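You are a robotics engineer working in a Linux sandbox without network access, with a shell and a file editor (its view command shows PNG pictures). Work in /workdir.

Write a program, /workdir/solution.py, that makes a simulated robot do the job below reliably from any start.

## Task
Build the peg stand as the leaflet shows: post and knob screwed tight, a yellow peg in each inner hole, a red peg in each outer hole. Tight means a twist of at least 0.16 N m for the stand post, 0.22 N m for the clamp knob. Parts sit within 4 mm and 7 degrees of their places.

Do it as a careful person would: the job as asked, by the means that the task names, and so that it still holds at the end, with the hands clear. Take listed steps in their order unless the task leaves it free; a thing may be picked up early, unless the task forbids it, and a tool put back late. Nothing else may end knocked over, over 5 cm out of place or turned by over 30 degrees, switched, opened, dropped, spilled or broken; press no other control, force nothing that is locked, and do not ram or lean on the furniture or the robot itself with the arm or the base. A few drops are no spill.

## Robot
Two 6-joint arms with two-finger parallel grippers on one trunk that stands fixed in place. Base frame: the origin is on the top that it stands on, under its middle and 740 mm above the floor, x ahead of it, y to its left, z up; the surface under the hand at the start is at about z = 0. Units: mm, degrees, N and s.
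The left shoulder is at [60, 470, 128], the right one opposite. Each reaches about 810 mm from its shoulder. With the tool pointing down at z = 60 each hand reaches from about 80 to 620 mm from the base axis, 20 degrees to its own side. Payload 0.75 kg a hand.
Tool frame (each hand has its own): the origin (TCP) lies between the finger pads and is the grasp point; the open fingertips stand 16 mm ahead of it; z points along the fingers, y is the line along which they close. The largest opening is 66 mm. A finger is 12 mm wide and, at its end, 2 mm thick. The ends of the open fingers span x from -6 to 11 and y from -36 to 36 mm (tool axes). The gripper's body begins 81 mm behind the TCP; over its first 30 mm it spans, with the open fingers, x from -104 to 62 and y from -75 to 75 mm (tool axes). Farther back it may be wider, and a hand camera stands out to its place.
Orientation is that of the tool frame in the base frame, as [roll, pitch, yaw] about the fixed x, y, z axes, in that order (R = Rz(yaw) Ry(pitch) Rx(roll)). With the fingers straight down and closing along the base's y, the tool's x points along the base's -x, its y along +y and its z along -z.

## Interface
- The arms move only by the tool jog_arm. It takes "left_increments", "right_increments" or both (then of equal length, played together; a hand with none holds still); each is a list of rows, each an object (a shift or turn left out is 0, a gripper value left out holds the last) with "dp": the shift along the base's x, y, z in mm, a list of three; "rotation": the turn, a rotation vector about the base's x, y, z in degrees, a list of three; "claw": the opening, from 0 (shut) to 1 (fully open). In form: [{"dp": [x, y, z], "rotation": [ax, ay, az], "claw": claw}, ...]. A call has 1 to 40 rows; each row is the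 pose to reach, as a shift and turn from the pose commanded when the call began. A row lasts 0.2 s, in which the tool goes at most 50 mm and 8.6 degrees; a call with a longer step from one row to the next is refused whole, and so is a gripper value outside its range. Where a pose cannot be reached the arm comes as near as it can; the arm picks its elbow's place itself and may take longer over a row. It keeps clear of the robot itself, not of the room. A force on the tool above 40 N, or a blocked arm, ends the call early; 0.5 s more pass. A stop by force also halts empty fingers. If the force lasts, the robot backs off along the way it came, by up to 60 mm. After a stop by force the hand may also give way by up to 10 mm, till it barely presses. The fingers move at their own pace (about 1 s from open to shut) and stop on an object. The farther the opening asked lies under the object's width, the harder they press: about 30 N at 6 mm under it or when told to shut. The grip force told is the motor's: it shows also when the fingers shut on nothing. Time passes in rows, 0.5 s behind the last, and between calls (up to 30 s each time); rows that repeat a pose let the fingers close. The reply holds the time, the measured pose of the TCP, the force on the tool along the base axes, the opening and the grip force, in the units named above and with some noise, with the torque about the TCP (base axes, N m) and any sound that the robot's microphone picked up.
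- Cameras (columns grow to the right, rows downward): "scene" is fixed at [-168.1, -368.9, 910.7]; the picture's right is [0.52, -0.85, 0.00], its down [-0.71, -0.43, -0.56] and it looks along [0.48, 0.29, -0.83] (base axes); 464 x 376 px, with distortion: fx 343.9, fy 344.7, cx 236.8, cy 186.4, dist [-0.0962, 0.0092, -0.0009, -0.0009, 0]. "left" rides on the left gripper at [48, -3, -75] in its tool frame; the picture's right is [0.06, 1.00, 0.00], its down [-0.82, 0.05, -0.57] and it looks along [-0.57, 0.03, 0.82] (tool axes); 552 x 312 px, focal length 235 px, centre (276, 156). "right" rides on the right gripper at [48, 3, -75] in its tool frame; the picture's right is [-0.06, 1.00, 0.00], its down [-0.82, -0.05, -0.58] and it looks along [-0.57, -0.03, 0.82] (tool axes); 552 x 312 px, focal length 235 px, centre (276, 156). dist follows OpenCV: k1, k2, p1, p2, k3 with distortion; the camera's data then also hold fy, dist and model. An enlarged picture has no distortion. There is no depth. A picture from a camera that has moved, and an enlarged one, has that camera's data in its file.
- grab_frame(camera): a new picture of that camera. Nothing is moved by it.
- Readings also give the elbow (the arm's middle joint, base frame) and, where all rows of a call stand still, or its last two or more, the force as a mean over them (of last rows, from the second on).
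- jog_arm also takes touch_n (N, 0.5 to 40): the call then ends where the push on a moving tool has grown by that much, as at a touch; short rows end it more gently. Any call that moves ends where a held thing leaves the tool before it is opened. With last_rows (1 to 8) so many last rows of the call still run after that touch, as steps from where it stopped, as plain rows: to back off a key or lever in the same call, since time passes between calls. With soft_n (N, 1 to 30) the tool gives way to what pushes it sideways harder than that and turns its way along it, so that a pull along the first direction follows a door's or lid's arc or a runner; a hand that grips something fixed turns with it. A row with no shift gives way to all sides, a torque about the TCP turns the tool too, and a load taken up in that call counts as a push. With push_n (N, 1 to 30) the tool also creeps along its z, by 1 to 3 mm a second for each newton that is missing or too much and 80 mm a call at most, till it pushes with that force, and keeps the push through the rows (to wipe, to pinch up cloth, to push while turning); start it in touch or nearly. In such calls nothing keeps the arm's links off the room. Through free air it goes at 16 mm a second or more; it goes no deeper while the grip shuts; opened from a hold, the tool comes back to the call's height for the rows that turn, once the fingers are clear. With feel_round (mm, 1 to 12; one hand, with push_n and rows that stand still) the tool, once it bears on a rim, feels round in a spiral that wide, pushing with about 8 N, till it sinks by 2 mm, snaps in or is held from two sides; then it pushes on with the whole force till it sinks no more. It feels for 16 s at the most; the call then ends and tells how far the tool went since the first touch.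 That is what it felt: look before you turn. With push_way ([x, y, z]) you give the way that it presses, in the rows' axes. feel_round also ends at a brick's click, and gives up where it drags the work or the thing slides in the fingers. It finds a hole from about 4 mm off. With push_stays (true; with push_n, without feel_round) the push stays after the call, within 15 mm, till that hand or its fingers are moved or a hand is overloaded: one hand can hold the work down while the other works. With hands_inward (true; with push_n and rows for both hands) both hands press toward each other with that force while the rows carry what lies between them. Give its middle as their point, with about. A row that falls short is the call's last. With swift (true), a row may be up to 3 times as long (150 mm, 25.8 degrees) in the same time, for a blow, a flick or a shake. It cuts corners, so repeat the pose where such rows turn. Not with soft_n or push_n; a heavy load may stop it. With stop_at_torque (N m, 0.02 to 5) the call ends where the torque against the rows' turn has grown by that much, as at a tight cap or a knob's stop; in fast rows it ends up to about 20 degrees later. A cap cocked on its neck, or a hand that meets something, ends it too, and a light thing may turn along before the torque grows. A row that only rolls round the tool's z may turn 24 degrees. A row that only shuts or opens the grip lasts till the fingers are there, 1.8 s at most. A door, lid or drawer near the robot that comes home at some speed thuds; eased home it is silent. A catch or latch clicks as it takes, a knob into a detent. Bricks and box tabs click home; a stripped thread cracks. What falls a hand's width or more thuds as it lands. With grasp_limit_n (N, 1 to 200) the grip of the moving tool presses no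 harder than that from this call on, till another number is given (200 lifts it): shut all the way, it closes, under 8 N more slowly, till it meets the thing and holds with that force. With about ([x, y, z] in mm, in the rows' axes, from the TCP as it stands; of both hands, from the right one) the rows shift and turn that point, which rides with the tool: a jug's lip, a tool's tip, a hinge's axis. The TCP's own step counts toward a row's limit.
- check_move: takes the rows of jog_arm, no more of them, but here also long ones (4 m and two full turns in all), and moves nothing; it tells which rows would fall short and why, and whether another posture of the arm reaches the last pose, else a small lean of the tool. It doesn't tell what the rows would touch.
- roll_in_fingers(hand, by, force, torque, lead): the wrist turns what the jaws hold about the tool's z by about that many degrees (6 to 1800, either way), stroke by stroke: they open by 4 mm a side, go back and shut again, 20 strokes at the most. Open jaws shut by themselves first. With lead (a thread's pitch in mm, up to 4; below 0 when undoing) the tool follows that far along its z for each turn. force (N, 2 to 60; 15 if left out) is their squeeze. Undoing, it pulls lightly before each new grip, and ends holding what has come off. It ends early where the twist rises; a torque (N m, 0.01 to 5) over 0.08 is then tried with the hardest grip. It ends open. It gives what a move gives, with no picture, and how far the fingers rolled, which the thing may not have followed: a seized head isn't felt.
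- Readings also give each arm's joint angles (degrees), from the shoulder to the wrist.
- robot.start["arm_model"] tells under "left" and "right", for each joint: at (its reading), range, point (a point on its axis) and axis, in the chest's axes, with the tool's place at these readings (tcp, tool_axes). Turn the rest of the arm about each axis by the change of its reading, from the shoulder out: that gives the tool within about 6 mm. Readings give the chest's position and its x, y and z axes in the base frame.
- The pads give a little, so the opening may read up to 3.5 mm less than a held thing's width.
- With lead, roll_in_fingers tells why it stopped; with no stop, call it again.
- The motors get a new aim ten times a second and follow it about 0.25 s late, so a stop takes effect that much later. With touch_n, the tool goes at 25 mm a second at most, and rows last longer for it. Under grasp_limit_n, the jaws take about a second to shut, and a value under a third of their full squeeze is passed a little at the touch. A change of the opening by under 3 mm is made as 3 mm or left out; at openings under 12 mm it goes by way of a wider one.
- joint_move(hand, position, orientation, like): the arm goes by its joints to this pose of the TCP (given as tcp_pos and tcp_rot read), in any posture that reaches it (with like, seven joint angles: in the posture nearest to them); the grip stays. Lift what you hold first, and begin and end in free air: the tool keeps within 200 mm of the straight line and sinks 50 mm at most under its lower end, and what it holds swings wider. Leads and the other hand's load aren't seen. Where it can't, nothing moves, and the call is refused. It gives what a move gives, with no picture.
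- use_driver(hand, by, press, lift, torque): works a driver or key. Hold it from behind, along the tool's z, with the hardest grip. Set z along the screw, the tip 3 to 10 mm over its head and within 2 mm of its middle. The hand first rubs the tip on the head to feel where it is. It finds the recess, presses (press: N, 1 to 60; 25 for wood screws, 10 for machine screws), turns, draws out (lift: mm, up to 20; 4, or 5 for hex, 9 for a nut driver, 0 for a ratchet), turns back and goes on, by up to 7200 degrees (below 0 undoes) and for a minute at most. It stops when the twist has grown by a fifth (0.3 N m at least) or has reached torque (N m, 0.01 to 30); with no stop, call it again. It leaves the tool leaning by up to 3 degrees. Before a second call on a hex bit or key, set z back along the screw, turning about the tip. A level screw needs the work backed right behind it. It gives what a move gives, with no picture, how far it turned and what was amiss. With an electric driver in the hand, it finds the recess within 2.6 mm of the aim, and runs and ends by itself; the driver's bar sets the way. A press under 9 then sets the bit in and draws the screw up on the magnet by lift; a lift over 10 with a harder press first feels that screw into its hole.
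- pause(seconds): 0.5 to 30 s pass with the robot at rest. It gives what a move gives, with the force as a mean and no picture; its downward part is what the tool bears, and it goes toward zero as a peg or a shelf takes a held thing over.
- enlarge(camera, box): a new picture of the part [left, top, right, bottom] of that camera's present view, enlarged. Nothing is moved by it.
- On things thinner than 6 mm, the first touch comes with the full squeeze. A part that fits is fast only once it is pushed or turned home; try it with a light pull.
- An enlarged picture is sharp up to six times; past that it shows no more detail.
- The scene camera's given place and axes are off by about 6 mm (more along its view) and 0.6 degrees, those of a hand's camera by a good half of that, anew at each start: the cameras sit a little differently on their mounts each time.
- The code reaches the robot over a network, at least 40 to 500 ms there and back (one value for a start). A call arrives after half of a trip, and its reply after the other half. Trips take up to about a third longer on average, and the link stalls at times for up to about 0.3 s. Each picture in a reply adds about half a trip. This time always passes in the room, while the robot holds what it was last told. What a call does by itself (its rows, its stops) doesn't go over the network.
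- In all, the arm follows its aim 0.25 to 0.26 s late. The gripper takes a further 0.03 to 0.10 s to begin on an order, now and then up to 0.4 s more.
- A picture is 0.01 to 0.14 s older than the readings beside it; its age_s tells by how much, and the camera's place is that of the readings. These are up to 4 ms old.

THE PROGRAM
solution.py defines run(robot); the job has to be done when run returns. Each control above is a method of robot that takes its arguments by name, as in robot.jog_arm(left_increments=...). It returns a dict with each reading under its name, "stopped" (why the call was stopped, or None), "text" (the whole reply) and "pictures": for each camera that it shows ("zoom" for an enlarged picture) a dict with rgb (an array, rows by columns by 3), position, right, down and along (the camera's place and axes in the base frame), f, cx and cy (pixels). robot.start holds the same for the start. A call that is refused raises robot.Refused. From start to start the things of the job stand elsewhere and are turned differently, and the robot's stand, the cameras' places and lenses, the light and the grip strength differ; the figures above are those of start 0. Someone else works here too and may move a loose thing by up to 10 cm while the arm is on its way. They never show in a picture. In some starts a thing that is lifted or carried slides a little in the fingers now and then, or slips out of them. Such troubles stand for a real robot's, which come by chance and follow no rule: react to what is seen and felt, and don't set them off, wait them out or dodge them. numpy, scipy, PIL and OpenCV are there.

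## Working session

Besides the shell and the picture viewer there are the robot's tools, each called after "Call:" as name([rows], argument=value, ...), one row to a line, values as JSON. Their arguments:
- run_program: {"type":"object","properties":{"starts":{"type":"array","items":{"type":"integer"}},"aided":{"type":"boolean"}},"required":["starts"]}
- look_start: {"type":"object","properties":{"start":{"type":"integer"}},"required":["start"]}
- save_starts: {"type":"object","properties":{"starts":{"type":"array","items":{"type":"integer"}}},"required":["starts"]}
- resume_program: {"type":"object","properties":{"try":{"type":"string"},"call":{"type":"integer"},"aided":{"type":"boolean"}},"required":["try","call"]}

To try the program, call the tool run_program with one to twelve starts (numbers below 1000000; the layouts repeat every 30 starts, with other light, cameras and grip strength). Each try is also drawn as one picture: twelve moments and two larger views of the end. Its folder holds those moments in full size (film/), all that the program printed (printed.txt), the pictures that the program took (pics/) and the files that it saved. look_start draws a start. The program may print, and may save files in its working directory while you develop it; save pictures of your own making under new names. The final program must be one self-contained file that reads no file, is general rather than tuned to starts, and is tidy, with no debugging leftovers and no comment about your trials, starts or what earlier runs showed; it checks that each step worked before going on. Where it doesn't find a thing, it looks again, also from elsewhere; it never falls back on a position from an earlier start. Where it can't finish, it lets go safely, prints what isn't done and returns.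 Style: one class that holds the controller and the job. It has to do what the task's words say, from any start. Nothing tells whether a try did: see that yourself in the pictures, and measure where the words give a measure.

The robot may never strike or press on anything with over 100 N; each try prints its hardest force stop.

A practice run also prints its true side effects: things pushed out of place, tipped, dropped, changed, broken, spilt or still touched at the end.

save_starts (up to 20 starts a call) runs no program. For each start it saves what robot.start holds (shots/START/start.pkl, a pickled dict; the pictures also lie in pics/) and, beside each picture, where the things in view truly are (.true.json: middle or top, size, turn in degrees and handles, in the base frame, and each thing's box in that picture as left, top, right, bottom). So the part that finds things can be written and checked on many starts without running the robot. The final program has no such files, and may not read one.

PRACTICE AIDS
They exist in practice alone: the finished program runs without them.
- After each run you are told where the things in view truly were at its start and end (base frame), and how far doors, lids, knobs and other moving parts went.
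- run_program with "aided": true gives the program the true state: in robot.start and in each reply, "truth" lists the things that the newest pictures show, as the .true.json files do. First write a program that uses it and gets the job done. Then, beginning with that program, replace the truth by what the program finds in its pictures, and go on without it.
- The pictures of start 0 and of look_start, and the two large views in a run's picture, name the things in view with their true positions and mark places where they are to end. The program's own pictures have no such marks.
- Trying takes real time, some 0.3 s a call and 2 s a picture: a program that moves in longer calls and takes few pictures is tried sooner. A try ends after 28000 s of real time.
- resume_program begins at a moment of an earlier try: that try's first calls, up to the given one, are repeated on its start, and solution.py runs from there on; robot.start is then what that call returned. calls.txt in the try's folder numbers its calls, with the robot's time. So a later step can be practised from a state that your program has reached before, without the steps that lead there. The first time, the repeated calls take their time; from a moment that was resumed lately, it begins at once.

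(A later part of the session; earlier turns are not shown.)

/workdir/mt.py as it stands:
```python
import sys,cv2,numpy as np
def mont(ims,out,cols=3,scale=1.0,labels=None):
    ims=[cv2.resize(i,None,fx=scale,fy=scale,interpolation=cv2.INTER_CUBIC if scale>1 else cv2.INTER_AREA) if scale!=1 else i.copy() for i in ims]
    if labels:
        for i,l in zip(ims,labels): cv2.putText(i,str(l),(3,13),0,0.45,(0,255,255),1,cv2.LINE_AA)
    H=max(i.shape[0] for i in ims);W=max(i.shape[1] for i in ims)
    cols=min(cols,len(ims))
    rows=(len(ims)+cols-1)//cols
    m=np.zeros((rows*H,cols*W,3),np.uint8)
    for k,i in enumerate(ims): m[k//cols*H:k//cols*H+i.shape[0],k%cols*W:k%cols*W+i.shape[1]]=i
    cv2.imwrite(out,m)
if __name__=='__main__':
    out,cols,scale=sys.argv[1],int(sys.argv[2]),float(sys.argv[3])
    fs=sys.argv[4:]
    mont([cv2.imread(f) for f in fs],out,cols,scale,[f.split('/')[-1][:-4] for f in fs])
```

```bash
cd /workdir; cat src/e_world.py
```

```text
# ---------------------------------------------------------------- the estimate of where everything is
# A tree of frames (hands, cameras, parts) with one covariance over all their errors.

def reserve(world, sd):
    at = slice(len(world.cov), len(world.cov) + len(sd))
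    world.cov = np.pad(world.cov, (0, len(sd)))
    world.cov[at, at] = np.diag(np.square(sd))
    return at


def put(world, name, parent, T, sd, model=None):
    """Starts the estimate of a frame afresh at T in its parent's frame; sd is in its own axes."""
    node = world.nodes.get(name)
    if node is None:
        node = world.nodes[name] = Record(at=reserve(world, sd), model=model, hand=None)
    node.parent, node.T = parent, T
    world.cov[node.at], world.cov[:, node.at] = 0, 0
    world.cov[node.at, node.at] = np.diag(np.square(sd))
    return node


def locate(world, name, delta=None, known=None):
    """A frame's pose with the errors delta, and how a change of these moves it (as a twist in the base frame)."""
    size = len(world.cov)
    if name is None:
        return np.eye(4), np.zeros((6, size))
    if known is not None and name in known:
        return known[name]
    node = world.nodes[name]
    own = np.zeros(node.at.stop - node.at.start) if delta is None else delta[node.at]
    if node.hand:
        G = np.zeros((6, size))
        T, G[:, node.at] = true_tool(node, node.errors + own)
    else:
        above, G = locate(world, node.parent, delta, known)
        T, G = above @ node.T @ nudge(own), G.copy()
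        G[:, node.at] += adjoint(T)
    if known is not None:
        known[name] = T, G
    return T, G


def where(world, name, within=None):
    T = locate(world, name)[0]
    return T if within is None else inverse(locate(world, within)[0]) @ T


def fade(world, arm, travel):
    """Forgets that part of an arm's error which changes as its joints travel."""
    at, kept = slice(arm.at.stop - 6, arm.at.stop), math.exp(-travel / (50 * DEG))
    arm.errors[-6:] *= kept
    world.cov[at] *= kept
    world.cov[:, at] *= kept
    world.cov[at, at] += np.diag(ARM_ERRORS[-6:] ** 2) * (1 - kept ** 2)


def loosen(world, name, sd, frame=None):
    """Admits that a frame may have moved by sd: in the given frame, else about its middle in the base's axes."""
    node, T = world.nodes[name], where(world, name)
    A = adjoint(inverse(T) @ (pose(carry(T, node.model.middle)) if frame is None else frame))
    world.cov[node.at, node.at] += (A * np.square(sd)) @ A.T


def hand_over(world, name, parent):
    """Lets a frame ride on another parent from now on, keeping what is known of it."""
    node = world.nodes[name]
    (T, G), (above, G_above) = locate(world, name), locate(world, parent)
    change = np.eye(len(world.cov))
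    change[node.at] = adjoint(inverse(T)) @ (G - G_above)
    world.cov = change @ world.cov @ change.T
    node.parent, node.T = parent, inverse(above) @ T


def doubt(world, name, within, point=(0, 0, 0)):
    """The covariance of a frame's point and turn against another frame, in the base's axes."""
    T, G = locate(world, name)
    J = adjoint(pose(-carry(T, point))) @ (G - locate(world, within)[1])
    return J @ world.cov @ J.T


def absorb(world, delta, cov):
    world.cov = (cov + cov.T) / 2
    for node in world.nodes.values():
        if node.hand:
            node.errors = node.errors + delta[node.at]
        else:
            node.T = node.T @ nudge(delta[node.at])


def correct(world, rows, misses, sd):
    """One linear measurement: rows @ errors = misses, within sd."""
    gain = world.cov @ rows.T @ np.linalg.inv(rows @ world.cov @ rows.T + np.diag(np.square(sd)))
    absorb(world, gain @ misses, world.cov - gain @ rows @ world.cov)


def relative(world, sight, delta, known):
    """A sighted part's pose in the camera's frame, and how the errors move it there."""
    (C, G_camera), (T, G) = (locate(world, n, delta, known) for n in (sight.view.camera, sight.name))
    return inverse(C) @ T, adjoint(inverse(C)) @ (G - G_camera)


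def find_edges(world, sight, delta, known, screens):
    T, J = relative(world, sight, delta, known)
    to_camera = inverse(known[sight.view.camera][0])
    model = world.nodes[sight.name].model
    middle = carry(T, model.middle)
    near = []
    for owner, planes, centre, radius in screens:
        if owner != sight.name:
            S = to_camera @ locate(world, owner, delta, known)[0]
            centre = carry(S, centre)
            foot = middle * np.clip(centre @ middle / (middle @ middle), 0, 1)
            if norm(centre - foot) < radius + model.radius * norm(foot) / norm(middle):
                near.append((planes, S))
    sight.edges = visible_edges(sight.view, model, T, near)
    return T, J


def pixel_doubt(sight, T, J, cov):
    seen = carry(T, sight.edges.points.mean(0))
    push = np.c_[np.eye(2), -seen[:2] / seen[2]] * sight.view.f / seen[2]
    rows = np.c_[push, np.cross(seen, push)] @ J
    return rows, rows @ cov @ rows.T


def rough_fit(world, sights, screens):
    """Slides each part into its place in the picture, the least doubtful first."""
    delta, cov, waiting = np.zeros(len(world.cov)), world.cov, []
    known = {}
    for sight in sights:
        T, J = find_edges(world, sight, delta, known, screens)
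        if sight.edges is not None:
            sight.doubt = math.sqrt(np.trace(pixel_doubt(sight, T, J, cov)[1]))
            waiting.append((sight.doubt / (np.ptp(sight.edges.pixels, axis=0).min() + 5) / sight.edges.share, sight))
    waiting = [sight for _, sight in sorted(waiting, key=lambda pair: pair[0])]
    for sight in waiting:
        if sight.doubt < 2.5:
            continue
        T, J = find_edges(world, sight, delta, {}, screens)
        if sight.edges is None:
            continue
        rows, flat = pixel_doubt(sight, T, J, cov)
        if np.trace(flat) > 2.5 ** 2:
            normals = sight.edges.normals
            noise = 2.0 ** 2 * np.linalg.inv(normals.T @ normals / len(normals) + 1e-3 * np.eye(2))
            gain = cov @ rows.T @ np.linalg.inv(flat + noise)
            delta, cov = delta + gain @ best_slide(sight.view, [sight.edges], flat), cov - gain @ rows @ cov
    return delta, waiting


def fit(world, sights, screens, least=0.55):
    """Fits the parts' edges in the pictures. Gives the errors, their covariance and how surprising they are."""
    delta, sights = rough_fit(world, sights, screens)
    size = len(world.cov)
    information, pull = np.zeros((size, size)), np.zeros(size)
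    for reach, blurs, floor in ((9, (4.5, 3.2, 2.3), 0), (6, (2.2, 1.7, 1.3), 0), (4, (1.2, 1.0), 0.8 * least),
                                (3, (0.9, 0.9), least)):
        known = {}
        for sight in sights:
            find_edges(world, sight, delta, known, screens)
            sight.quality = 0.0
        sights = [s for s in sights if s.edges is not None]
        for sight in sights:
            trace_edges(sight.view, sight.edges, reach)
        for blur in blurs:
            information, pull, known = np.zeros((size, size)), np.zeros(size), {}
            for sight in sights:
                T, J = relative(world, sight, delta, known)
                H, g, sight.quality = edge_equations(sight.view, sight.edges, T, blur)
                if sight.quality >= floor:
                    information += J.T @ H @ J
                    pull += J.T @ g
            pull = np.linalg.solve(np.eye(size) + information @ world.cov, pull + information @ delta)
            delta = world.cov @ pull
    return delta, np.linalg.solve(np.eye(size) + world.cov @ information, world.cov), float(delta @ pull)
```

```bash
cd /workdir; cat src/g_job.py
```

```text
# ---------------------------------------------------------------- the controller and the job

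class Trouble(Exception):
    """A step did not work."""


class PegStand:
    def __init__(self, robot):
        self.robot = robot
        self.world = Record(nodes={}, cov=np.zeros((0, 0)))
        self.parts, self.arms, self.lenses, self.views = {}, {}, {}, {}
        self.surroundings = skin(TRUNK, 20)
        self.random = np.random.default_rng(0)
        for hand in HANDS:
            self.arms[hand] = self.world.nodes[hand] = Record(
                hand=hand, at=reserve(self.world, ARM_ERRORS), errors=np.zeros(len(ARM_ERRORS)), model=None,
                q=np.zeros(6), lag=np.zeros(6), touching=False, held=None)
            put(self.world, hand + " fingers", hand, np.eye(4), spread((1.0, 0.2, 0.5), 0.05))
        self.read(robot.start)
        for hand, arm in self.arms.items():
            self.lenses[hand] = make_view(robot.start["pictures"][hand])
            arm.mount = inverse(arm.told) @ self.lenses[hand].told
            put(self.world, hand + " camera", hand, arm.mount, spread(3.0, 0.35))

    # ------------------------------------------------------------ readings and motion

    def read(self, reply):
        for hand, arm in self.arms.items():
            arm.told = pose(reply[hand + "_tcp_pos"],
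                            Rotation.from_euler("xyz", reply[hand + "_tcp_rot"], degrees=True).as_matrix())
            q = sharpen(hand, np.delete(reply[hand + "_joint angles"], 2) * DEG * MIRROR[hand], arm.told)
            moved, arm.q = q - arm.q, q
            arm.lag = arm.lag - moved
            if not arm.touching:
                arm.lag = np.where(np.abs(moved) > 0.3 * DEG, np.sign(moved) * FRICTION, arm.lag.clip(-FRICTION, FRICTION))
            arm.effects, arm.residue = joint_effects(hand, q), inverse(chain(hand, q)[0]) @ arm.told
            arm.opening = reply[hand + "_gripper_width"]
            arm.force, arm.torque = np.array(reply[hand + "_force"]), np.array(reply[hand + "_wrist_torque"])
            self.world.nodes[hand + " fingers"].model = gripper(round(arm.opening * 2) / 2)
            fade(self.world, arm, np.maximum(np.abs(moved) - 0.05 * DEG, 0) @ [1, 1, 1, 1, 1, 0.02])
        return reply

    def at(self, name, within=None):
        return where(self.world, name, within)

    def lead(self, hand, path, push=None, **options):
        """Leads the joints through postures, one in each row, with their friction and sag allowed for.

        With push, a force, the tool is expected to touch something and ends pressing on it with that force."""
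        arm = self.arms[hand]
        path, start, rows = [arm.q, *path], joint_command(hand, arm.q, arm.lag), []
        pressing = np.zeros(6) if push is None else strain(hand, path[-1], push)
        stored = arm.lag - arm.lag.clip(-FRICTION, FRICTION)
        for i in range(1, len(path)):
            ahead = path[min(i + 2, len(path) - 1)] - path[max(0, min(i - 1, len(path) - 5))]
            share = min(1.0, i / min(4, len(path) - 1))
            lag = FRICTION * np.clip(ahead / (0.06 * DEG), -1, 1) + stored + share * (pressing - stored)
            T = joint_command(hand, path[i], lag)
            rows.append({"dp": (T[:3, 3] - start[:3, 3]).tolist(),
                         "rotation": (turn_vector(T @ inverse(start)) / DEG).tolist()})
        arm.lag, arm.touching = lag + path[-1] - arm.q, push is not None
        reply = self.read(self.robot.jog_arm(**{hand + "_increments": rows}, **options))
        if reply["stopped"]:
            arm.lag, arm.touching = GIVE * gravity_moments(*chain(hand, arm.q)), True
        return reply

    def press(self, hand, force):
        """Presses on what the tool touches with this force."""
        return self.lead(hand, [self.arms[hand].q] * 5, push=np.asarray(force, float))

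    def roll(self, hand, angle, step=8 * DEG, **options):
        """Turns the last joint alone."""
        count = 1 + int(abs(angle) / step)
        return self.lead(hand, list(self.arms[hand].q + np.outer(np.arange(1, count + 1) / count, np.eye(6)[5] * angle)), **options)

    def follow(self, hand, poses, **options):
        """Leads the tool through true poses, one in each row."""
        path = [self.arms[hand].q]
        for T in poses:
            found = reach(self.arms[hand], T, path[-1], -2 * DEG)
            if not found or np.abs(found[0] - path[-1]).max() > 45 * DEG:
                raise Trouble(f"the {hand} hand cannot follow its path")
            path.append(found[0])
        return self.lead(hand, path[1:], **options)

    def glide(self, hand, goal, pace=20.0, **options):
        """Moves the tool along a straight line, by at most pace (mm) in a row."""
        start = self.at(hand)
        distance, angle = gap_between(start, goal)
        count = min(40, 1 + int(max(distance / pace, angle / (5 * DEG))))
        return self.follow(hand, [between(start, goal, (i + 1) / count) for i in range(count)], **options)

    def settle(self, hand, goal, within=1.0, tries=4):
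        """Corrects the tool's pose until it is within a distance of the goal."""
        for _ in range(tries):
            distance, angle = gap_between(self.at(hand), goal)
            if distance < within and angle < 0.5 * within * DEG:
                break
            self.glide(hand, goal)

    def set_jaws(self, hand, opening, force=200):
        rows = [{"claw": float(np.clip(opening / 66, 0, 1))}]
        return self.read(self.robot.jog_arm(**{hand + "_increments": rows}, grasp_limit_n=force))

    def swing(self, hand, goal):
        """Moves the joints straight to a posture."""
        start = self.arms[hand].q
        if min(start[4] * np.sign(goal[4]), abs(goal[4])) > 10 * DEG:
            tools = [chain(hand, q)[0] for q in np.linspace(start, goal, 11)]
            steps = np.array([gap_between(a, b) for a, b in zip(tools, tools[1:])]) / [36, 6 * DEG]
            count = 3 + int(10 * steps.max())
            shares = np.cumsum(np.minimum(np.minimum(np.arange(count) + 1, count - np.arange(count)), 3))
            path = start + np.outer(shares / shares[-1], goal - start)
            for rows in np.array_split(path, 1 + count // 26):
                if self.lead(hand, list(rows))["stopped"]:
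                    break
            return
        count = 1 + int(np.abs(goal - start) @ LEVERS / 300)
        for q in np.linspace(start, goal, count + 1)[1:]:
            T = joint_command(hand, q, FRICTION * np.sign(goal - start))
            reply = self.robot.joint_move(
                hand=hand, position=T[:3, 3].tolist(), like=np.insert(q * MIRROR[hand] / DEG, 2, 0).tolist(),
                orientation=Rotation.from_matrix(T[:3, :3]).as_euler("xyz", degrees=True).tolist())
            if self.read(reply)["stopped"]:
                break

    # ------------------------------------------------------------ keeping clear

    def obstacles(self, hand, ignore=()):
        """Points on all that this hand and its load must not touch."""
        other = self.arms[other_hand(hand)]
        points = [self.surroundings, carry(forearm_pose(other.hand, other.q), FOREARM_SKIN),
                  carry(self.at(other.hand), gripper_skin(2 * round(other.opening / 2)))]
        points += [carry(self.at(name), part.model.skin) for name, part in self.parts.items()
                   if name not in ignore and name != self.arms[hand].held]
        return cloud(np.vstack(points))

    def load(self, hand):
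        """The held part's model and its pose in the tool's frame, or None."""
        held = self.arms[hand].held
        return held and (self.parts[held].model, self.at(held, hand))

    def room(self, hand, q, obstacles, opening=None, load=None):
        """The least clearance, up to what travel needs, of a hand, its forearm and its load in a posture."""
        arm = self.arms[hand]
        T = true_tool(arm, arm.errors, q)[0]
        model = gripper(2 * round((arm.opening if opening is None else opening) / 2))
        bodies = [(model.body, model.outline, T), (FOREARM_FACES, FOREARM_BLOCK, forearm_pose(hand, q))]
        if load:
            bodies.append((load[0].planes, load[0].corners, T @ load[1]))
        least = TRAVEL_ROOM
        for planes, corners, T in bodies:
            least = gap_to(planes, T, obstacles, min(least, carry(T, corners)[:, 2].min() - MAT_TOP))
        return least

    def route(self, hand, goal):
        """Postures that lead to the goal posture through free air."""
        arm, obstacles, load = self.arms[hand], self.obstacles(hand), self.load(hand)
        ends = [(q, true_tool(arm, arm.errors, q)[0], self.room(hand, q, obstacles, load=load)) for q in (arm.q, goal)]

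        def clear(a, b):
            count = 2 + int(np.abs(b - a) @ LEVERS / 22)
            for share in sorted(np.arange(1, count + 1) / count, key=lambda s: (s * 3.7 + 0.3) % 1):
                q = a + share * (b - a)
                needed = min([TRAVEL_ROOM] + [room - 1 + 0.1 * np.abs(q - end) @ LEVERS for end, _, room in ends])
                if self.room(hand, q, obstacles, load=load) < needed:
                    return False
            return True

        def stops(q, T):
            inward = unit((SHOULDER[hand] - T[:3, 3]) * [1, 1, 0])
            shifts = [up * Z + back * inward for up, back in ((70, 0), (0, 90), (70, 90), (160, 50), (40, 190), (260, 90))]
            return [found[0] for by in shifts if (found := reach(arm, shifted(T, by), q))]

        if clear(arm.q, goal):
            return [goal]
        trees = [[[arm.q]], [[goal]]]
        offers = [[q, side] for pair in itertools.zip_longest(*(stops(*end[:2]) for end in ends))
                  for side, q in enumerate(pair) if q is not None]
        for attempt in range(160):
            q, side = offers[attempt] if attempt < len(offers) else (np.clip(
                arm.q + self.random.random() * (goal - arm.q) + self.random.normal([0, -25, 0, 0, 0, 0], 28) * DEG,
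                *JOINT_RANGE.T), attempt % 2)
            if self.room(hand, q, obstacles, load=load) < TRAVEL_ROOM:
                continue
            nearest = [sorted(tree, key=lambda branch: np.abs(branch[-1] - q) @ LEVERS) for tree in trees]
            own = next((branch for branch in nearest[side][:2] if clear(branch[-1], q)), None)
            if own:
                trees[side].append(own + [q])
                for branch in nearest[1 - side][:3]:
                    if clear(branch[-1], q):
                        first, last = (own, branch) if side == 0 else (branch, own)
                        return first[1:] + [q] + last[::-1]
        raise Trouble(f"no free way for the {hand} hand")

    def travel(self, hand, goal):
        """Takes the arm through free air to a posture."""
        for stop in self.route(hand, goal):
            self.swing(hand, stop)
            if gap_between(self.arms[hand].told, chain(hand, stop)[0])[0] > 15:
                raise Trouble(f"the {hand} arm was held up on its way")

    # ------------------------------------------------------------ looking

    def picture(self, hand, points=None, margin=12.0):
        """An enlarged picture that shows these points, or the part of the view that the fingers leave free."""
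        lens, arm = self.lenses[hand], self.arms[hand]
        if points is None:
            low, high = np.array([0.2, 0]) * lens.size, np.array([0.8, 0.6]) * lens.size
        else:
            seen = carry(inverse(self.at(hand + " camera")), points)
            pixels, border = project(lens, seen), margin * lens.f / np.maximum(seen[:, 2:], 40)
            low, high = (pixels - border).min(0).clip(0, lens.size), (pixels + border).max(0).clip(0, lens.size)
        size = (lens.size * np.clip(((high - low) / lens.size).max(), 1 / 5, 1)).round()
        corner = ((low + high - size) / 2).clip(0, lens.size - size).round()
        box = [int(v) for v in (*corner, *(corner + size))]
        view = self.views[hand] = make_view(self.robot.enlarge(camera=hand, box=box)["pictures"]["zoom"])
        view.camera = hand + " camera"
        arm.residue = inverse(chain(hand, arm.q)[0]) @ view.told @ inverse(arm.mount)
        return view

    def screens(self, hand):
        """What can hide an edge from this hand's camera."""
        own, far = (self.world.nodes[h + " fingers"].model for h in (hand, other_hand(hand)))
        return ([(name, part.model.planes, part.model.middle, part.model.radius) for name, part in self.parts.items()]
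                + [(hand + " fingers", own.fingers, -30 * Z, 100), (other_hand(hand) + " fingers", far.body, HAND_MIDDLE, HAND_RADIUS)])

    def match(self, hand, view, names=None):
        """Updates the estimate from a picture. Gives the sighting of each part that should show in it."""
        names = [*self.parts, hand + " fingers"] if names is None else names
        sights = [Record(view=view, name=name, quality=0.0, edges=None) for name in names]
        delta, cov, surprise = fit(self.world, sights, self.screens(hand))
        if surprise < 150:
            absorb(self.world, delta, cov)
        view.sights, view.surprise = {s.name: s for s in sights if s.edges is not None}, surprise
        return view.sights

    def look(self, hand, *names, margin=12.0):
        points = np.vstack([carry(self.at(n), self.parts[n].model.corners) for n in names]) if names else None
        return self.match(hand, self.picture(hand, points, margin))

    def vantage(self, hand, point, distance, azimuth, tilt):
        """The tool's pose from which its camera has the point well clear of the fingers."""
        R = pointing(azimuth, tilt)
        return pose(point - R @ (self.arms[hand].mount[:3, 3] + distance * unit([-0.3, 0, 1])), R)
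```

```bash
cd /workdir; cat devjob.py lib.py solution.py lay2.py
```

```text
"""development wrapper: logging, truth seeding, checkpoints"""
from geom import *
np.set_printoptions(linewidth=200,suppress=True,precision=1)
KIND={'weighted foot':'foot','arm hub':'hub','clamp knob':'knob','red hanging peg':'red','yellow hanging peg':'yellow','peg arm':'arm','stand post':'post'}
LOG=open('log.txt','a')
class Tap:
    def __init__(s,robot,n=0): s.r=robot; s.n=n; s.start=robot.start; s.Refused=robot.Refused; s.t=0; s.truth=robot.start.get('truth'); s.last=None
    def __getattr__(s,name):
        if name.startswith('__'): raise AttributeError(name)
        def f(**k):
            s.n+=1
            try: r=getattr(s.r,name)(**k)
            except s.Refused as e: note('REFUSED',name,e); raise
            s.t=r.get('time_s',s.t); s.truth=r.get('truth',s.truth); s.last=r
            extra=[l for l in r['text'].split('\n') if not l.startswith(('stops so far','left_','right_','time_s','chest','left joints','right joints')) and name!='enlarge']
            if extra or r.get('stopped'): note('  <%s>'%name,r.get('stopped'),' | '.join(extra)[:400])
            return r
        return f
CUR=[None]
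def note(*a):
    t=CUR[0]; print('[%d %.0fs]'%(t.n,t.t) if t else '',*[round(x,2) if isinstance(x,float) else x for x in a],file=LOG,flush=True)
def pr(T): return '%s %s'%(T[:3,3],Rotation.from_matrix(T[:3,:3]).as_euler('xyz',degrees=True))
class Dev(PegStand):
    def __init__(s,robot,state=None):
        tap=CUR[0]=Tap(robot)
        if state:
            s.__dict__.update(pickle.load(open(state,'rb'))); [a.__dict__.setdefault("touching",False) for a in s.arms.values()]; tap.n=s.n; s.robot=tap; s.read(robot.start)
            for n,p in s.parts.items(): p.model=SHAPES[p.kind]
        else: super().__init__(tap)
    def save(s,tag):
        s.n=s.robot.n; d={k:v for k,v in s.__dict__.items() if k not in('robot','views')}; d['views']={}
        pickle.dump(d,open(f'ck_{tag}.pkl','wb')); note('checkpoint',tag,'call',s.n)
    def match(s,hand,view,names=None):
        r=super().match(hand,view,names); im=draw(view,None)
        for x in r.values(): draw(view,x.edges,im)
        os.makedirs('o',exist_ok=True); cv2.imwrite('o/%04d.jpg'%s.robot.n,im,[1,90])
        note('  see',hand,'f%d'%view.f,'chi %.0f'%view.surprise,' '.join('%s:%.2f'%(n.replace(' ',''),x.quality) for n,x in r.items() if x.edges.share>0.2))
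        return r
    def seed(s,pick={}):
        count={}
        for t in s.robot.start['truth']:
            k,Ws=guesses(t)
            if k is None: continue
            count[k]=count.get(k,0)+1; n=k+(str(count[k]) if k in('arm','red','yellow') else '')
            p=s.parts[n]=put(s.world,n,None,Ws[pick.get(n,0)],np.zeros(6),SHAPES[k]); p.kind=k
            flat=t['tilt']==0
            loosen(s.world,n,spread((.5,.5,.15),(.15,.15,1 if k in('arm','hub') else 0)) if flat else spread(3,3))
    def true(s,kind):
        return [(t['centre'],t['yaw'],t['tilt']) for t in s.robot.truth or [] if KIND.get(t['name'])==kind]
    def est(s,n):
        T=s.at(n); return '%s mid %s z %s yaw %.1f'%(n,carry(T,s.parts[n].model.middle),T[:3,2]/DEG,bearing(T[:3,0])/DEG)
    def go(s,h,T,within=1.0):
        s.travel(h,reach(s.arms[h],T)[0]); s.settle(h,T,within)
    def err(s,h,T):
        A=s.at(h); return '%s %s'%(A[:3,3]-T[:3,3],turn_vector(A@inverse(T))/DEG)
    def xpick(s,h,n,G,op,back=45,lift=40,force=200):
        """G: grasp in the part's frame"""
        T=s.at(n)@G; s.set_jaws(h,op); s.travel(h,reach(s.arms[h],T@pose(-back*Z))[0]); s.look(h,n)
        T=s.at(n)@G; s.glide(h,T@pose(-12*Z)); s.settle(h,T@pose(-12*Z)); s.look(h,n)
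        T=s.at(n)@G; s.glide(h,T,pace=4); s.settle(h,T); note('at grasp',s.err(h,T))
        r=s.set_jaws(h,0,force); note('shut',s.arms[h].opening,r[h+'_gripper_force'],s.err(h,T))
        hand_over(s.world,n,h); s.arms[h].held=n; loosen(s.world,n,spread(1.5,2))
        r=s.glide(h,shifted(s.at(h),lift*Z),pace=8); note('lifted',s.arms[h].opening,s.arms[h].force,r['stopped'])
        s.look(h,n); note('in hand',pr(inverse(G)@s.at(h,n)),s.est(n),s.true(s.parts[n].kind)[:1])
    def xrelease(s,h,op,parent=None,up=40):
        n=s.arms[h].held; hand_over(s.world,n,parent); s.arms[h].held=None; s.set_jaws(h,op); loosen(s.world,n,spread(1.5,1))
        if up: s.glide(h,s.at(h)@pose(-up*Z),pace=10)
    def side(s,h,p,dist=170,az=0,tilt=75):
        T=s.vantage(h,p,dist,bearing(p-SHOULDER[h])+az*DEG,tilt*DEG); s.travel(h,reach(s.arms[h],T)[0])
    def spot(s,h,p,r=25):
        return s.match(h,s.picture(h,np.array([p]),r))
    def F(s,h): return 'F %s M %s'%(s.arms[h].force,(s.arms[h].torque*100))
    def xstroke(s,h,F,z,a0,a1,tilt=0,step=7.5,sink=0,**k):
        n=max(1,int(abs(a1-a0)/step+.99))
        return s.follow(h,[pose(carry(F,(z-sink*min(1,(i+1)/3))*Z),shortest_turn(Z,F[:3,2])@pointing((a0+(a1-a0)*(i+1)/n)*DEG,tilt*DEG)) for i in range(n)],**k)
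    def azi(s,h): return bearing(np.cross(s.at(h)[:3,1],Z))/DEG
import glob,pickle,json,sys,os,time
for _f in sorted(glob.glob('/workdir/src/[a-z]_*.py')): exec(compile(open(_f).read(),_f,'exec'))
from mt import mont
def draw(view,edges,im=None,col=None,k=1):
    if im is None: im=cv2.resize(np.clip(view.rgb,0,255).astype(np.uint8)[...,::-1],None,fx=k,fy=k,interpolation=cv2.INTER_CUBIC).copy()
    if edges is None: return im
    tr=getattr(edges,'trust',np.ones(len(edges.pixels)))
    for p,t in zip(edges.pixels,tr):
        c=col or ((255,0,255) if t>0.5 else (0,0,255))
        cv2.circle(im,tuple((((p+0.5)*k-0.5)*8).round().astype(int)),6,c,-1,cv2.LINE_AA,3)
    return im
import sys; sys.path.insert(0,'/workdir')
from devjob import *
def run(robot):
    j=Dev(robot,'/workdir/runs/010_start12/ck_down.pkl'); h='right'; o='left'
    stud=carry(j.at('foot'),32*Z); zz=[31.3]
    def see(own=False):
        loosen(j.world,'foot',spread((1,1,0),0))
        put(j.world,'post','foot',pose(zz[0]*Z),spread((.5,.5,1),(.3,.3,0))); j.spot('left',stud,30)
        if own: j.look(h,'post')
        zz[0]=j.at('post','foot')[2,3]; note('post-foot',pr(j.at('post','foot')),'in tool',carry(j.at('post',h),199*Z),j.true('post'),j.true('foot'))
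    j.glide(h,shifted(j.at(h),0.5*Z)); j.xrelease(h,50,up=0)
    F=j.at('foot'); put(j.world,'foot',None,pose([*F[:2,3],8]),spread((2,2,.1),(.1,.1,0))); see(1)
    # hold the foot
    c=j.at('foot')[:3,3]; az=bearing(c-SHOULDER[o]); R=pointing(az,50*DEG); tip=c+12*Z-48*np.array([math.cos(az),math.sin(az),0])
    T=pose(tip-R@[5,0,16],R); j.set_jaws(o,3); j.travel(o,reach(j.arms[o],shifted(T,40*Z))[0]); j.look(o,'foot'); j.glide(o,shifted(T,3*Z),pace=10); j.settle(o,shifted(T,3*Z))
    j.glide(o,T,pace=1,push=-20*Z); note('hold',j.err(o,T),j.F(o)); j.read(j.robot.pause(seconds=1)); note('hold',j.err(o,T),j.F(o)); see()
    for a in (-j.arms[h].q[5]/DEG,150,-150,-150,150,150):
        j.roll(h,a*DEG,step=22*DEG,swift=True); see(1)
    note('mount',pr(j.at('right camera','right')),j.at('right fingers','right')[:3,3])
    j.save('held')
    for i in range(7):
        j.roll(h,-150*DEG,step=22*DEG,swift=True); j.roll(h,-150*DEG-j.arms[h].q[5],step=22*DEG,swift=True); see(1)
        R=j.at(h)[:3,:3]; T=pose(carry(j.at('post'),199*Z)+9*Z,shortest_turn(R[:,2],-Z)@R); j.settle(h,T,0.6); note('centred',j.err(h,T))
        j.set_jaws(h,0,12); note('grip',j.arms[h].opening,j.F(h))
        for k in range(2):
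            r=j.roll(h,150*DEG,push=-4*Z,stop_at_torque=0.25); note('stroke',j.arms[h].q[5]/DEG,j.err(h,T)[:18],j.F(h))
            if r['stopped']: break
        see()
        if r['stopped'] or j.arms[h].torque[2]>0.3: break
        j.press(h,0*Z); j.set_jaws(h,50)
    j.save('stop')
    for grip in (12,200):
      j.set_jaws(h,0,grip)
      for i in range(6):
        q=j.arms[h].q[5]; r=j.read(j.robot.jog_arm(right_increments=[dict(rotation=[0,0,-1.5]),dict(rotation=[0,0,-3.])]+[dict(rotation=[0,0,-3.])]*3)); note('more',grip,(j.arms[h].q[5]-q)/DEG,j.F(h),r['right_gripper_force'])
      see()
from lib import *
np.set_printoptions(linewidth=190,suppress=True,precision=0)
def things(s):
    th={}
    for c in ['scene','left','right']:
        for t in json.load(open(f'shots/{s}/pics/000_{c}.true.json'))['things']: th[(t['name'],tuple(t['centre']))]=t
    return list(th.values())
if __name__=='__main__':
  for s in range(30):
    th=things(s); pg=[t for t in th if 'hanging' in t['name']]
    P=np.array([t['centre'] for t in pg]); yaw=pg[0]['yaw']; M=pose([*P.mean(0)[:2],0],turn(Z*(yaw+90)*DEG))
    f=lambda n:[carry(inverse(M),t['centre'])[:2] for t in th if n in t['name']]
    B=[(t['centre'],t.get('size')) for t in th if 'board' in t['name']]
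    print(s,len(pg),P.mean(0)[:2],yaw,'foot',*f('foot'),'knob',*f('knob'),'hub',*f('hub'),'post',*f('post'),'arms',*f('peg arm'),B or '',{t['name'] for t in th}-{'weighted foot','arm hub','peg arm','yellow hanging peg','red hanging peg','stand post','clamp knob'} or '')
```

```bash
cd /workdir; cat geom.py mt.py ortho.py; python lay2.py; ls start0/pics shots/0 shots/0/pics
```

```text
from lib import *
GREEN,WHITE,RED,YELLOW=(-1,1,0),(0.2,0.3,0.5),(1,-1,0),(0.5,0.5,-1)
G0=dict(
 foot=dict(R=85,Ri=81,h=22,fl=12,c0=24,c1=12,ch=28,sr=4,H=40),
 post=dict(r=11,l1=193,rc=16,l2=198,l3=200,pr=4,H=246),
 hub=dict(r=11,H=34,w=8,L=29,h=23,pw=5.5,p0=12.5,p1=26,b=4.5),
 knob=dict(R=24,f=4,r=16,H=20,b=4),
 arm=dict(L=133,n=37,w=13.5,t=12,nw=8,t0=2,t1=14,tw=5,H=28.5,h0=64,h1=116,hr=9),
 peg=dict(r0=5,z0=5,r=7,zs=46,rs=8.5,z1=54,z2=65,R=12.5,z3=73,rt=10,H=76))
def build(n,g):
    g=Record(**g)
    if n=='foot':
        s=shape(GREEN,[(g.R,0),(g.R,g.fl),(g.c0,g.fl),(g.c1,g.ch),(g.sr,g.ch),(g.sr,g.H)],circles=[(g.R,g.h),(g.Ri,g.h)])
        return s
    if n=='post': return shape(WHITE,[(g.r,0),(g.r,g.l1),(g.rc,g.l2),(g.rc,g.l3),(g.pr,g.l3),(g.pr,g.H)])
    if n=='hub':
        R=spin(Z,math.pi/2)
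        pk=[carry(np.linalg.matrix_power(R,k),block(g.p0,g.p1,-g.pw,g.pw,5,g.h)) for k in range(4)]
        return shape(GREEN,[(g.r,g.h-0.3),(g.r,g.H)],[block(-g.L,g.L,-g.w,g.w,0,g.h),block(-g.w,g.w,-g.L,g.L,0,g.h)],pk,circles=[(g.b,g.H)])
    if n=='knob': return shape(GREEN,[(g.R,0),(g.R,g.f),(g.r,g.f),(g.r,g.H)],circles=[(g.b,g.H),(g.b,0)])
    if n=='arm': return shape(WHITE,blocks=[block(g.n,g.L,-g.w,g.w,-g.t,0),block(0,g.n,-g.nw,g.nw,-g.t,0),block(g.t0,g.t1,-g.tw,g.tw,-g.H,-g.t)],circles=[(g.hr,z,x,0) for z in (0,-g.t) for x in (g.h0,g.h1)])
    if n in('red','yellow','peg'): return shape(RED if n=='red' else YELLOW,[(g.r0,0),(g.r,g.z0),(g.r,g.zs),(g.rs,g.zs),(g.rs,g.z1),(g.R,g.z2),(g.R,g.z3),(g.rt,g.H)])
def fit1(view,model,T,sig=spread(10,4),screens=(),slide=True):
    """single view fit; T = part in camera frame"""
    T0=T.copy(); d=np.zeros(6); P=np.diag(sig**2)
    for it,(reach,blurs) in enumerate([(10,(5,3.5,2.5)),(6,(2.5,1.8,1.3)),(4,(1.2,1,1)),(3,(0.9,0.9))]):
        T=T0@nudge(d); e=visible_edges(view,model,T,screens)
        if e is None: return T,0,None
        sl=np.zeros(2)
        if it==0 and slide:
            sl=best_slide(view,[e],np.eye(2)*(sig[:3].max()*e.scale.mean())**2)
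            c=carry(T,model.middle); T0=shifted(T0,np.r_[sl*c[2]/view.f,0]); T=T0@nudge(d); e=visible_edges(view,model,T,screens)
            if e is None: return T,0,None
        trace_edges(view,e,reach)
        for b in blurs:
            T=T0@nudge(d); H,g,q=edge_equations(view,e,T,b); A=adjoint(T); H=A.T@H@A; g=A.T@g
            d=np.linalg.solve(np.linalg.inv(P)+H,g+H@d)
    T=T0@nudge(d); e.pixels=project(view,carry(T,e.points))
    return T,q,e

def guesses(t):
    c=np.array(t['centre']); y=t['yaw']*DEG; tl=t['tilt']*DEG; n=t['name']
    Rz=turn(Z*y)
    if n=='peg arm':
        if t['tilt']>150: Rs=[turn(X*math.pi)]
        elif t['tilt']>60: Rs=[turn(Y*p*DEG)@turn(X*s*math.pi/2) for s in(1,-1) for p in (0,4,-4)]
        else: Rs=[turn(Y*s*tl) for s in(1,-1)]+[turn(X*s*tl) for s in(1,-1)]
        return 'arm',[pose(c,Rz@R)@pose([-66.5,0,15]) for R in Rs]
    if 'post' in n:
        if t['tilt']<10: return 'post',[pose(c-123*Z)]
        return 'post',[pose(c,shortest_turn(Z,[s*math.cos(y),s*math.sin(y),math.cos(tl)]))@pose([0,0,-123]) for s in (1,-1)]
    k={'weighted foot':('foot',20),'arm hub':('hub',17),'clamp knob':('knob',10),'red hanging peg':('red',38),'yellow hanging peg':('yellow',38)}.get(n)
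    if k is None: return None,[]
    return k[0],[pose(c,Rz)@pose([0,0,-k[1]])]
def rackblock(W): return (stack_faces([block(-25,25,-15,15,-1,42),block(-15,15,-25,25,-1,42)]),W)
import sys,cv2,numpy as np
def mont(ims,out,cols=3,scale=1.0,labels=None):
    ims=[cv2.resize(i,None,fx=scale,fy=scale,interpolation=cv2.INTER_CUBIC if scale>1 else cv2.INTER_AREA) if scale!=1 else i.copy() for i in ims]
    if labels:
        for i,l in zip(ims,labels): cv2.putText(i,str(l),(3,13),0,0.45,(0,255,255),1,cv2.LINE_AA)
    H=max(i.shape[0] for i in ims);W=max(i.shape[1] for i in ims)
    cols=min(cols,len(ims))
    rows=(len(ims)+cols-1)//cols
    m=np.zeros((rows*H,cols*W,3),np.uint8)
    for k,i in enumerate(ims): m[k//cols*H:k//cols*H+i.shape[0],k%cols*W:k%cols*W+i.shape[1]]=i
    cv2.imwrite(out,m)
if __name__=='__main__':
    out,cols,scale=sys.argv[1],int(sys.argv[2]),float(sys.argv[3])
    fs=sys.argv[4:]
    mont([cv2.imread(f) for f in fs],out,cols,scale,[f.split('/')[-1][:-4] for f in fs])
from lib import *
sh=pickle.load(open(sys.argv[1]+'/shots.pkl','rb'))
M=pose([*eval(sys.argv[2])[:2],0],turn(Z*(eval(sys.argv[2])[2]+90)*DEG))
def ortho(z,ids):
    xs=np.arange(260,-260,-1.);ys=np.arange(460,-460,-1.)
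    P=np.stack([*np.meshgrid(xs,ys,indexing='ij'),np.full((len(xs),len(ys)),z)],-1); out=np.zeros(P.shape[:2]+(3,)); best=np.zeros(P.shape[:2])
    for i in ids:
        rgb,f,c,C=sh[i]; S=carry(inverse(C)@M,P); px=(S[...,:2]/S[...,2:]*f+c).astype(np.float32)
        ok=(px>0).all(-1)&(px<[551,311]).all(-1)&~((px[...,1]>170)&(np.abs(px[...,0]-276)>100))
        d=carry(M,P)-C[:3,3]; w=ok*(-unit(d)[...,2])
        im=cv2.remap(rgb,px,None,cv2.INTER_LINEAR); m=w>best; out[m]=im[m]; best[m]=w[m]
    out=(out*1.5).clip(0,255).astype(np.uint8)[...,::-1].copy()
    for x in range(-250,251,50): cv2.line(out,(0,260-x),(919,260-x),(255,255,0),1); cv2.putText(out,str(x),(0,258-x),0,.35,(255,255,255))
    for y in range(-450,451,50): cv2.line(out,(460-y,0),(460-y,519),(255,255,0),1); cv2.putText(out,str(y),(462-y,518),0,.35,(255,255,255))
    return out
mont([ortho(8,range(len(sh))),ortho(float(sys.argv[3]),range(len(sh)))],'v/a.png',2)
0 8 [ 235. -275.] -96.0 foot [-59. 235.] knob [147.  -6.] hub [240. 107.] post [164. 128.] arms [-76. 432.] [ 22. 516.] [ 81. 516.] [135. 588.]  
1 8 [ 228. -263.] -100.0 foot [-71. 237.] knob [147.  -4.] hub [181. 286.] post [245. 168.] arms [-45. 516.] [ 15. 517.] [ 75. 517.] [177. 609.]  
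2 8 [ 306. -271.] -89.0 foot [-66. 239.] knob [148.  -6.] hub [119. 373.] post [251. 201.] arms [-42. 576.] [ 18. 517.] [ 78. 517.] [164. 511.]  
3 8 [ 178. -241.] -104.0 foot [-39. 234.] knob [94. -7.] hub [173. 192.] post [242. 173.] arms [-58. 531.] [ 13. 517.] [ 73. 517.] [154. 619.]  
4 8 [ 220. -280.] -99.0 foot [-15. 291.] knob [147.  -6.] hub [132. 225.] post [89. 82.] arms [-89. 473.] [-63. 587.] [ 82. 516.] [186. 577.]  
5 8 [ 207. -227.] -94.0 foot [ 52. 254.] knob [147.  -5.] hub [238. 348.] post [217. 156.] arms [ -4. 406.] [-54. 493.] [ 55. 610.] [177. 559.]  
6 8 [ 311. -162.] -85.0 foot [-45. 263.] knob [101.   9.] hub [239. 263.] post [215. 179.] arms [-69. 442.] [ 16. 517.] [ 77. 517.] [178. 501.]  
7 8 [ 282. -216.] -90.0 foot [-12. 277.] knob [102. -13.] hub [250.  55.] post [164. 116.] arms [-44. 550.] [ 18. 517.] [ 78. 517.] [164. 550.]  
8 8 [ 260. -226.] -90.0 foot [-86. 236.] knob [147.  -5.] hub [177. 270.] post [214. 138.] arms [-23. 566.] [ 77. 617.] [ 77. 517.] [204. 539.]  
9 8 [ 258. -260.] -97.0 foot [ 22. 208.] knob [147.  -4.] hub [251. 148.] post [155. 136.] arms [-72. 591.] [ 29. 456.] [226. 534.] [153. 592.]  
10 8 [ 245. -244.] -94.0 foot [-46. 278.] knob [166.   0.] hub [211. 249.] post [218. 158.] arms [-69. 579.] [ 33. 501.] [ 81. 515.] [174. 483.]  
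11 8 [ 246. -272.] -94.0 foot [-92. 293.] knob [147.  -5.] hub [213. 285.] post [211. 168.] arms [-77. 496.] [ 19. 516.] [ 61. 444.] [214. 534.]  
12 8 [ 247. -270.] -94.0 foot [ 50. 245.] knob [ 95. -15.] hub [114. 388.] post [88. 59.] arms [-80. 424.] [-85. 589.] [ 53. 534.] [173. 591.]  
13 8 [ 266. -270.] -88.0 foot [ 27. 231.] knob [147.  -5.] hub [189. 248.] post [200. 162.] arms [-108.  527.] [ 25. 390.] [216. 549.] [105. 556.]  
14 8 [ 268. -256.] -97.0 foot [ 10. 202.] knob [147.  -6.] hub [177. 288.] post [213. 182.] arms [-43. 516.] [ 18. 517.] [  4. 330.] [176. 583.]  
15 8 [ 288. -245.] -92.0 foot [ 14. 227.] knob [133.   5.] hub [186. 270.] post [80. 70.] arms [-99. 525.] [219. 542.] [106. 555.] [  1. 418.]  
16 8 [ 284. -207.] -92.0 foot [-56. 242.] knob [147.  -4.] hub [195. 241.] post [231. 148.] arms [-74. 417.] [-125.  522.] [ 64. 563.] [137. 584.]  
17 8 [ 265. -193.] -91.0 foot [-35. 243.] knob [147.  -3.] hub [269. 119.] post [145. 129.] arms [-52. 426.] [204. 552.] [ 29. 589.] [134. 517.]  
18 8 [ 227. -274.] -100.0 foot [-41. 274.] knob [148.  -4.] hub [147. 287.] post [76. 68.] arms [-91. 502.] [-80. 611.] [219. 555.] [121. 555.]  
19 8 [ 216. -231.] -98.0 foot [-38. 265.] knob [168.  -3.] hub [179. 224.] post [156. 113.] arms [-93. 563.] [-29. 415.] [ 74. 517.] [194. 555.]  
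20 8 [ 240. -236.] -92.0 foot [ 28. 235.] knob [108.  -4.] hub [218. 428.] post [236. 179.] arms [-61. 435.] [ 15. 516.] [ 75. 517.] [142. 541.]  
21 8 [ 318. -240.] -85.0 foot [-40. 296.] knob [83.  4.] hub [240. 127.] post [127.  86.] arms [-53. 550.] [ 22. 517.] [ 82. 515.] [209. 561.]  
22 8 [ 319. -261.] -86.0 foot [-86. 240.] knob [147.  -6.] hub [ 82. 302.] post [242. 188.] arms [ 32. 390.] [-32. 578.] [ 81. 516.] [141. 515.]  
23 8 [ 306. -231.] -87.0 foot [-72. 305.] knob [147.  -6.] hub [131. 227.] post [111.  71.] arms [-84. 577.] [ 65. 368.] [ 78. 517.] [-64. 462.]  
24 8 [ 252. -245.] -96.0 foot [-55. 269.] knob [148.  -3.] hub [242. 215.] post [77. 67.] arms [-47. 516.] [  9. 566.] [218. 554.] [ 93. 574.]  
25 8 [ 219. -202.] -99.0 foot [ 56. 220.] knob [148.  -6.] hub [237. 168.] post [123.  71.] arms [-20. 489.] [ 20. 517.] [ 91. 576.] [181. 550.]  
26 8 [ 261. -268.] -92.0 foot [-75. 331.] knob [108.   6.] hub [162. 301.] post [173. 147.] arms [-61. 507.] [ 55. 349.] [ 33. 574.] [209. 468.]  
27 8 [ 244. -281.] -97.0 foot [-18. 310.] knob [97.  5.] hub [198. 283.] post [203. 148.] arms [-57. 561.] [ 20. 517.] [ 79. 516.] [165. 602.]  
28 8 [ 268. -262.] -89.0 foot [-34. 328.] knob [91.  1.] hub [162. 308.] post [252. 158.] arms [ 30. 550.] [185. 507.] [142. 515.]  {'yellow t-shirt'}
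29 8 [ 344. -286.] -82.0 foot [-83. 244.] knob [148.  -6.] hub [123. 142.] post [88. 63.] arms [ 88. 584.] [  6. 408.] [221. 573.]  {'yellow t-shirt'}
shots/0:
pics
start.pkl

shots/0/pics:
000_left.json
000_left.png
000_left.true.json
000_right.json
000_right.png
000_right.true.json
000_scene.json
000_scene.png
000_scene.true.json

start0/pics:
000_left.json
000_left.png
000_right.json
000_right.png
000_scene.json
000_scene.png
```

View /workdir/start0/pics/000_scene.png

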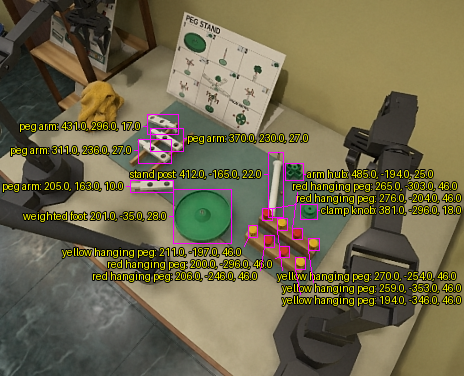

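```bash
cd /workdir; ls v runs/013_start12 runs/013_start12/film runs/003_start0/pics | head -120; tail -30 runs/013_start12/log.txt | cut -c1-220
```

```text
runs/003_start0/pics:
000_left.json
000_left.png
000_right.json
000_right.png
000_scene.json
000_scene.png
001_zoom.json
001_zoom.png
002_zoom.json
002_zoom.png
003_zoom.json
003_zoom.png
004_zoom.json
004_zoom.png
005_zoom.json
005_zoom.png
006_zoom.json
006_zoom.png
007_zoom.json
007_zoom.png
008_zoom.json
008_zoom.png
009_zoom.json
009_zoom.png

runs/013_start12:
calls.txt
ck_held.pkl
ck_stop.pkl
film
film.png
log.txt
o
pics
printed.txt
solution.py

runs/013_start12/film:
00_145s.png
01_154s.png
02_171s.png
03_182s.png
04_192s.png
05_205s.png
06_232s.png
07_245s.png
08_262s.png
09_277s.png
10_309s.png
11_309s.png

v:
a.png
b.png
g_arm.png
g_foot.png
g_hub.png
g_knob.png
g_peg.png
g_post.png
id_005_start0_left.png
id_005_start0_right.png
id_005_start10_left.png
id_005_start10_right.png
id_005_start2_left.png
id_005_start2_right.png
m0.png
m1.png
m2.png
m3.png
m4.png
[192 262s] stroke -0.75 [-0.3 -0.3 -2.2] [ F [ 0.4 -1.6  0.9] M [ 6. 12.  8.]
[193 270s] stroke 148.75 [-0.8  1.1 -2.5] [ F [0.7 1.2 1.8] M [-13.  14.  28.]
[194 270s]   see left f733 chi 4 leftfingers:0.87
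[194 270s] post-foot [-0.1 -0.  26.6] [-0. -0.  0.] in tool [-0.3 -0.6  8.2] [([273.0, -67.0, 157.0], 76.0, 0)] [([273.0, -68.0, 28.0], 78.0, 0)]
[199 277s]   see left f728 chi 1 leftfingers:0.87
[200 277s]   see right f300 chi 4 foot:0.88 yellow2:0.71 red3:0.78 red4:0.76 post:0.74 knob:0.85 rightfingers:0.82
[200 277s] post-foot [ 0.2  0.2 27.2] [0.1 0.1 0. ] in tool [-2.   2.3 16.1] [([273.0, -67.0, 157.0], 76.0, 0)] [([273.0, -67.0, 28.0], 78.0, 0)]
[204 282s] centred [ 0.3 -0.1  0.1] [-0.   0.1 -0. ]
[205 283s] grip 31.1 F [ 0.9  2.5 -0.1] M [  2. -10.  -4.]
[206 285s]   <jog_arm> stopped in row 3 (right hand): the torque grew by the amount asked; the commanded pose is now the measured one stopped in row 3 (right hand): the torque grew by the amount asked; the commanded pose
[206 285s] stroke -132.45 [1.6 0.2 0.4] [  0 F [0.6 0.8 0.5] M [ -6.   5. -27.]
[207 285s]   see left f728 chi 2 leftfingers:0.87
[207 285s] post-foot [-0.  -0.  26.6] [-0.  0. -0.] in tool [-2.2 -0.7 10. ] [([273.0, -68.0, 157.0], 76.0, 0)] [([273.0, -67.0, 28.0], 78.0, 0)]
[207 285s] checkpoint stop call 207
[209 288s] more 12 1.55 F [2.5 5.5 4.1] M [-15.  -3.  35.] 11.5
[210 290s] more 12 3.01 F [-0.8 -2.1  0.7] M [  4. -10.  30.] 11.8
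[211 291s] more 12 3.28 F [-0.6 -3.3  0.2] M [15. -9. 23.] 11.6
[212 293s] more 12 3.22 F [ 1.6  0.3 -0.4] M [23. -5. 29.] 10.6
[213 295s] more 12 2.91 F [ 2.1  1.  -0.1] M [16. -5. 31.] 10.6
[214 296s] more 12 2.76 F [ 1.9 -1.1  0.1] M [23. -6. 37.] 11.0
[215 296s]   see left f726 chi 1 leftfingers:0.87
[215 296s] post-foot [ 0.  -0.  26.6] [0. 0. 0.] in tool [-6.2 -1.   9.8] [([273.0, -68.0, 157.0], 76.0, 0)] [([273.0, -68.0, 28.0], 77.0, 0)]
[217 300s] more 200 2.61 F [ 3.   0.3 -0.4] M [17. -5. 38.] 18.2
[218 302s] more 200 3.33 F [ 1.4 -1.8  0.4] M [29. -6. 32.] 17.4
[219 304s] more 200 3.01 F [7.2 8.2 8. ] M [-19.  13.  27.] 17.1
[220 305s] more 200 3.42 F [ 0.9 -4.  -0.7] M [ 40. -20.   7.] 19.7
[221 307s] more 200 2.29 F [7.4 6.3 7.4] M [-15.  11.  49.] 19.3
[222 309s] more 200 3.62 F [ 2.5 -0.8  0.4] M [-16.  -6.  19.] 17.4
[223 309s]   see left f726 chi 1 leftfingers:0.87
[223 309s] post-foot [ 0.   0.  26.6] [0. 0. 0.] in tool [-11.7  -0.9   9.5] [([272.0, -68.0, 157.0], 76.0, 0)] [([273.0, -68.0, 28.0], 77.0, 0)]
```

```bash
cd /workdir; python mt.py v/a.png 3 1 runs/003_start0/pics/00[1-9]_zoom.png; cat runs/013_start12/printed.txt | cut -c1-300 | head -30
```

```text
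(no output)
```

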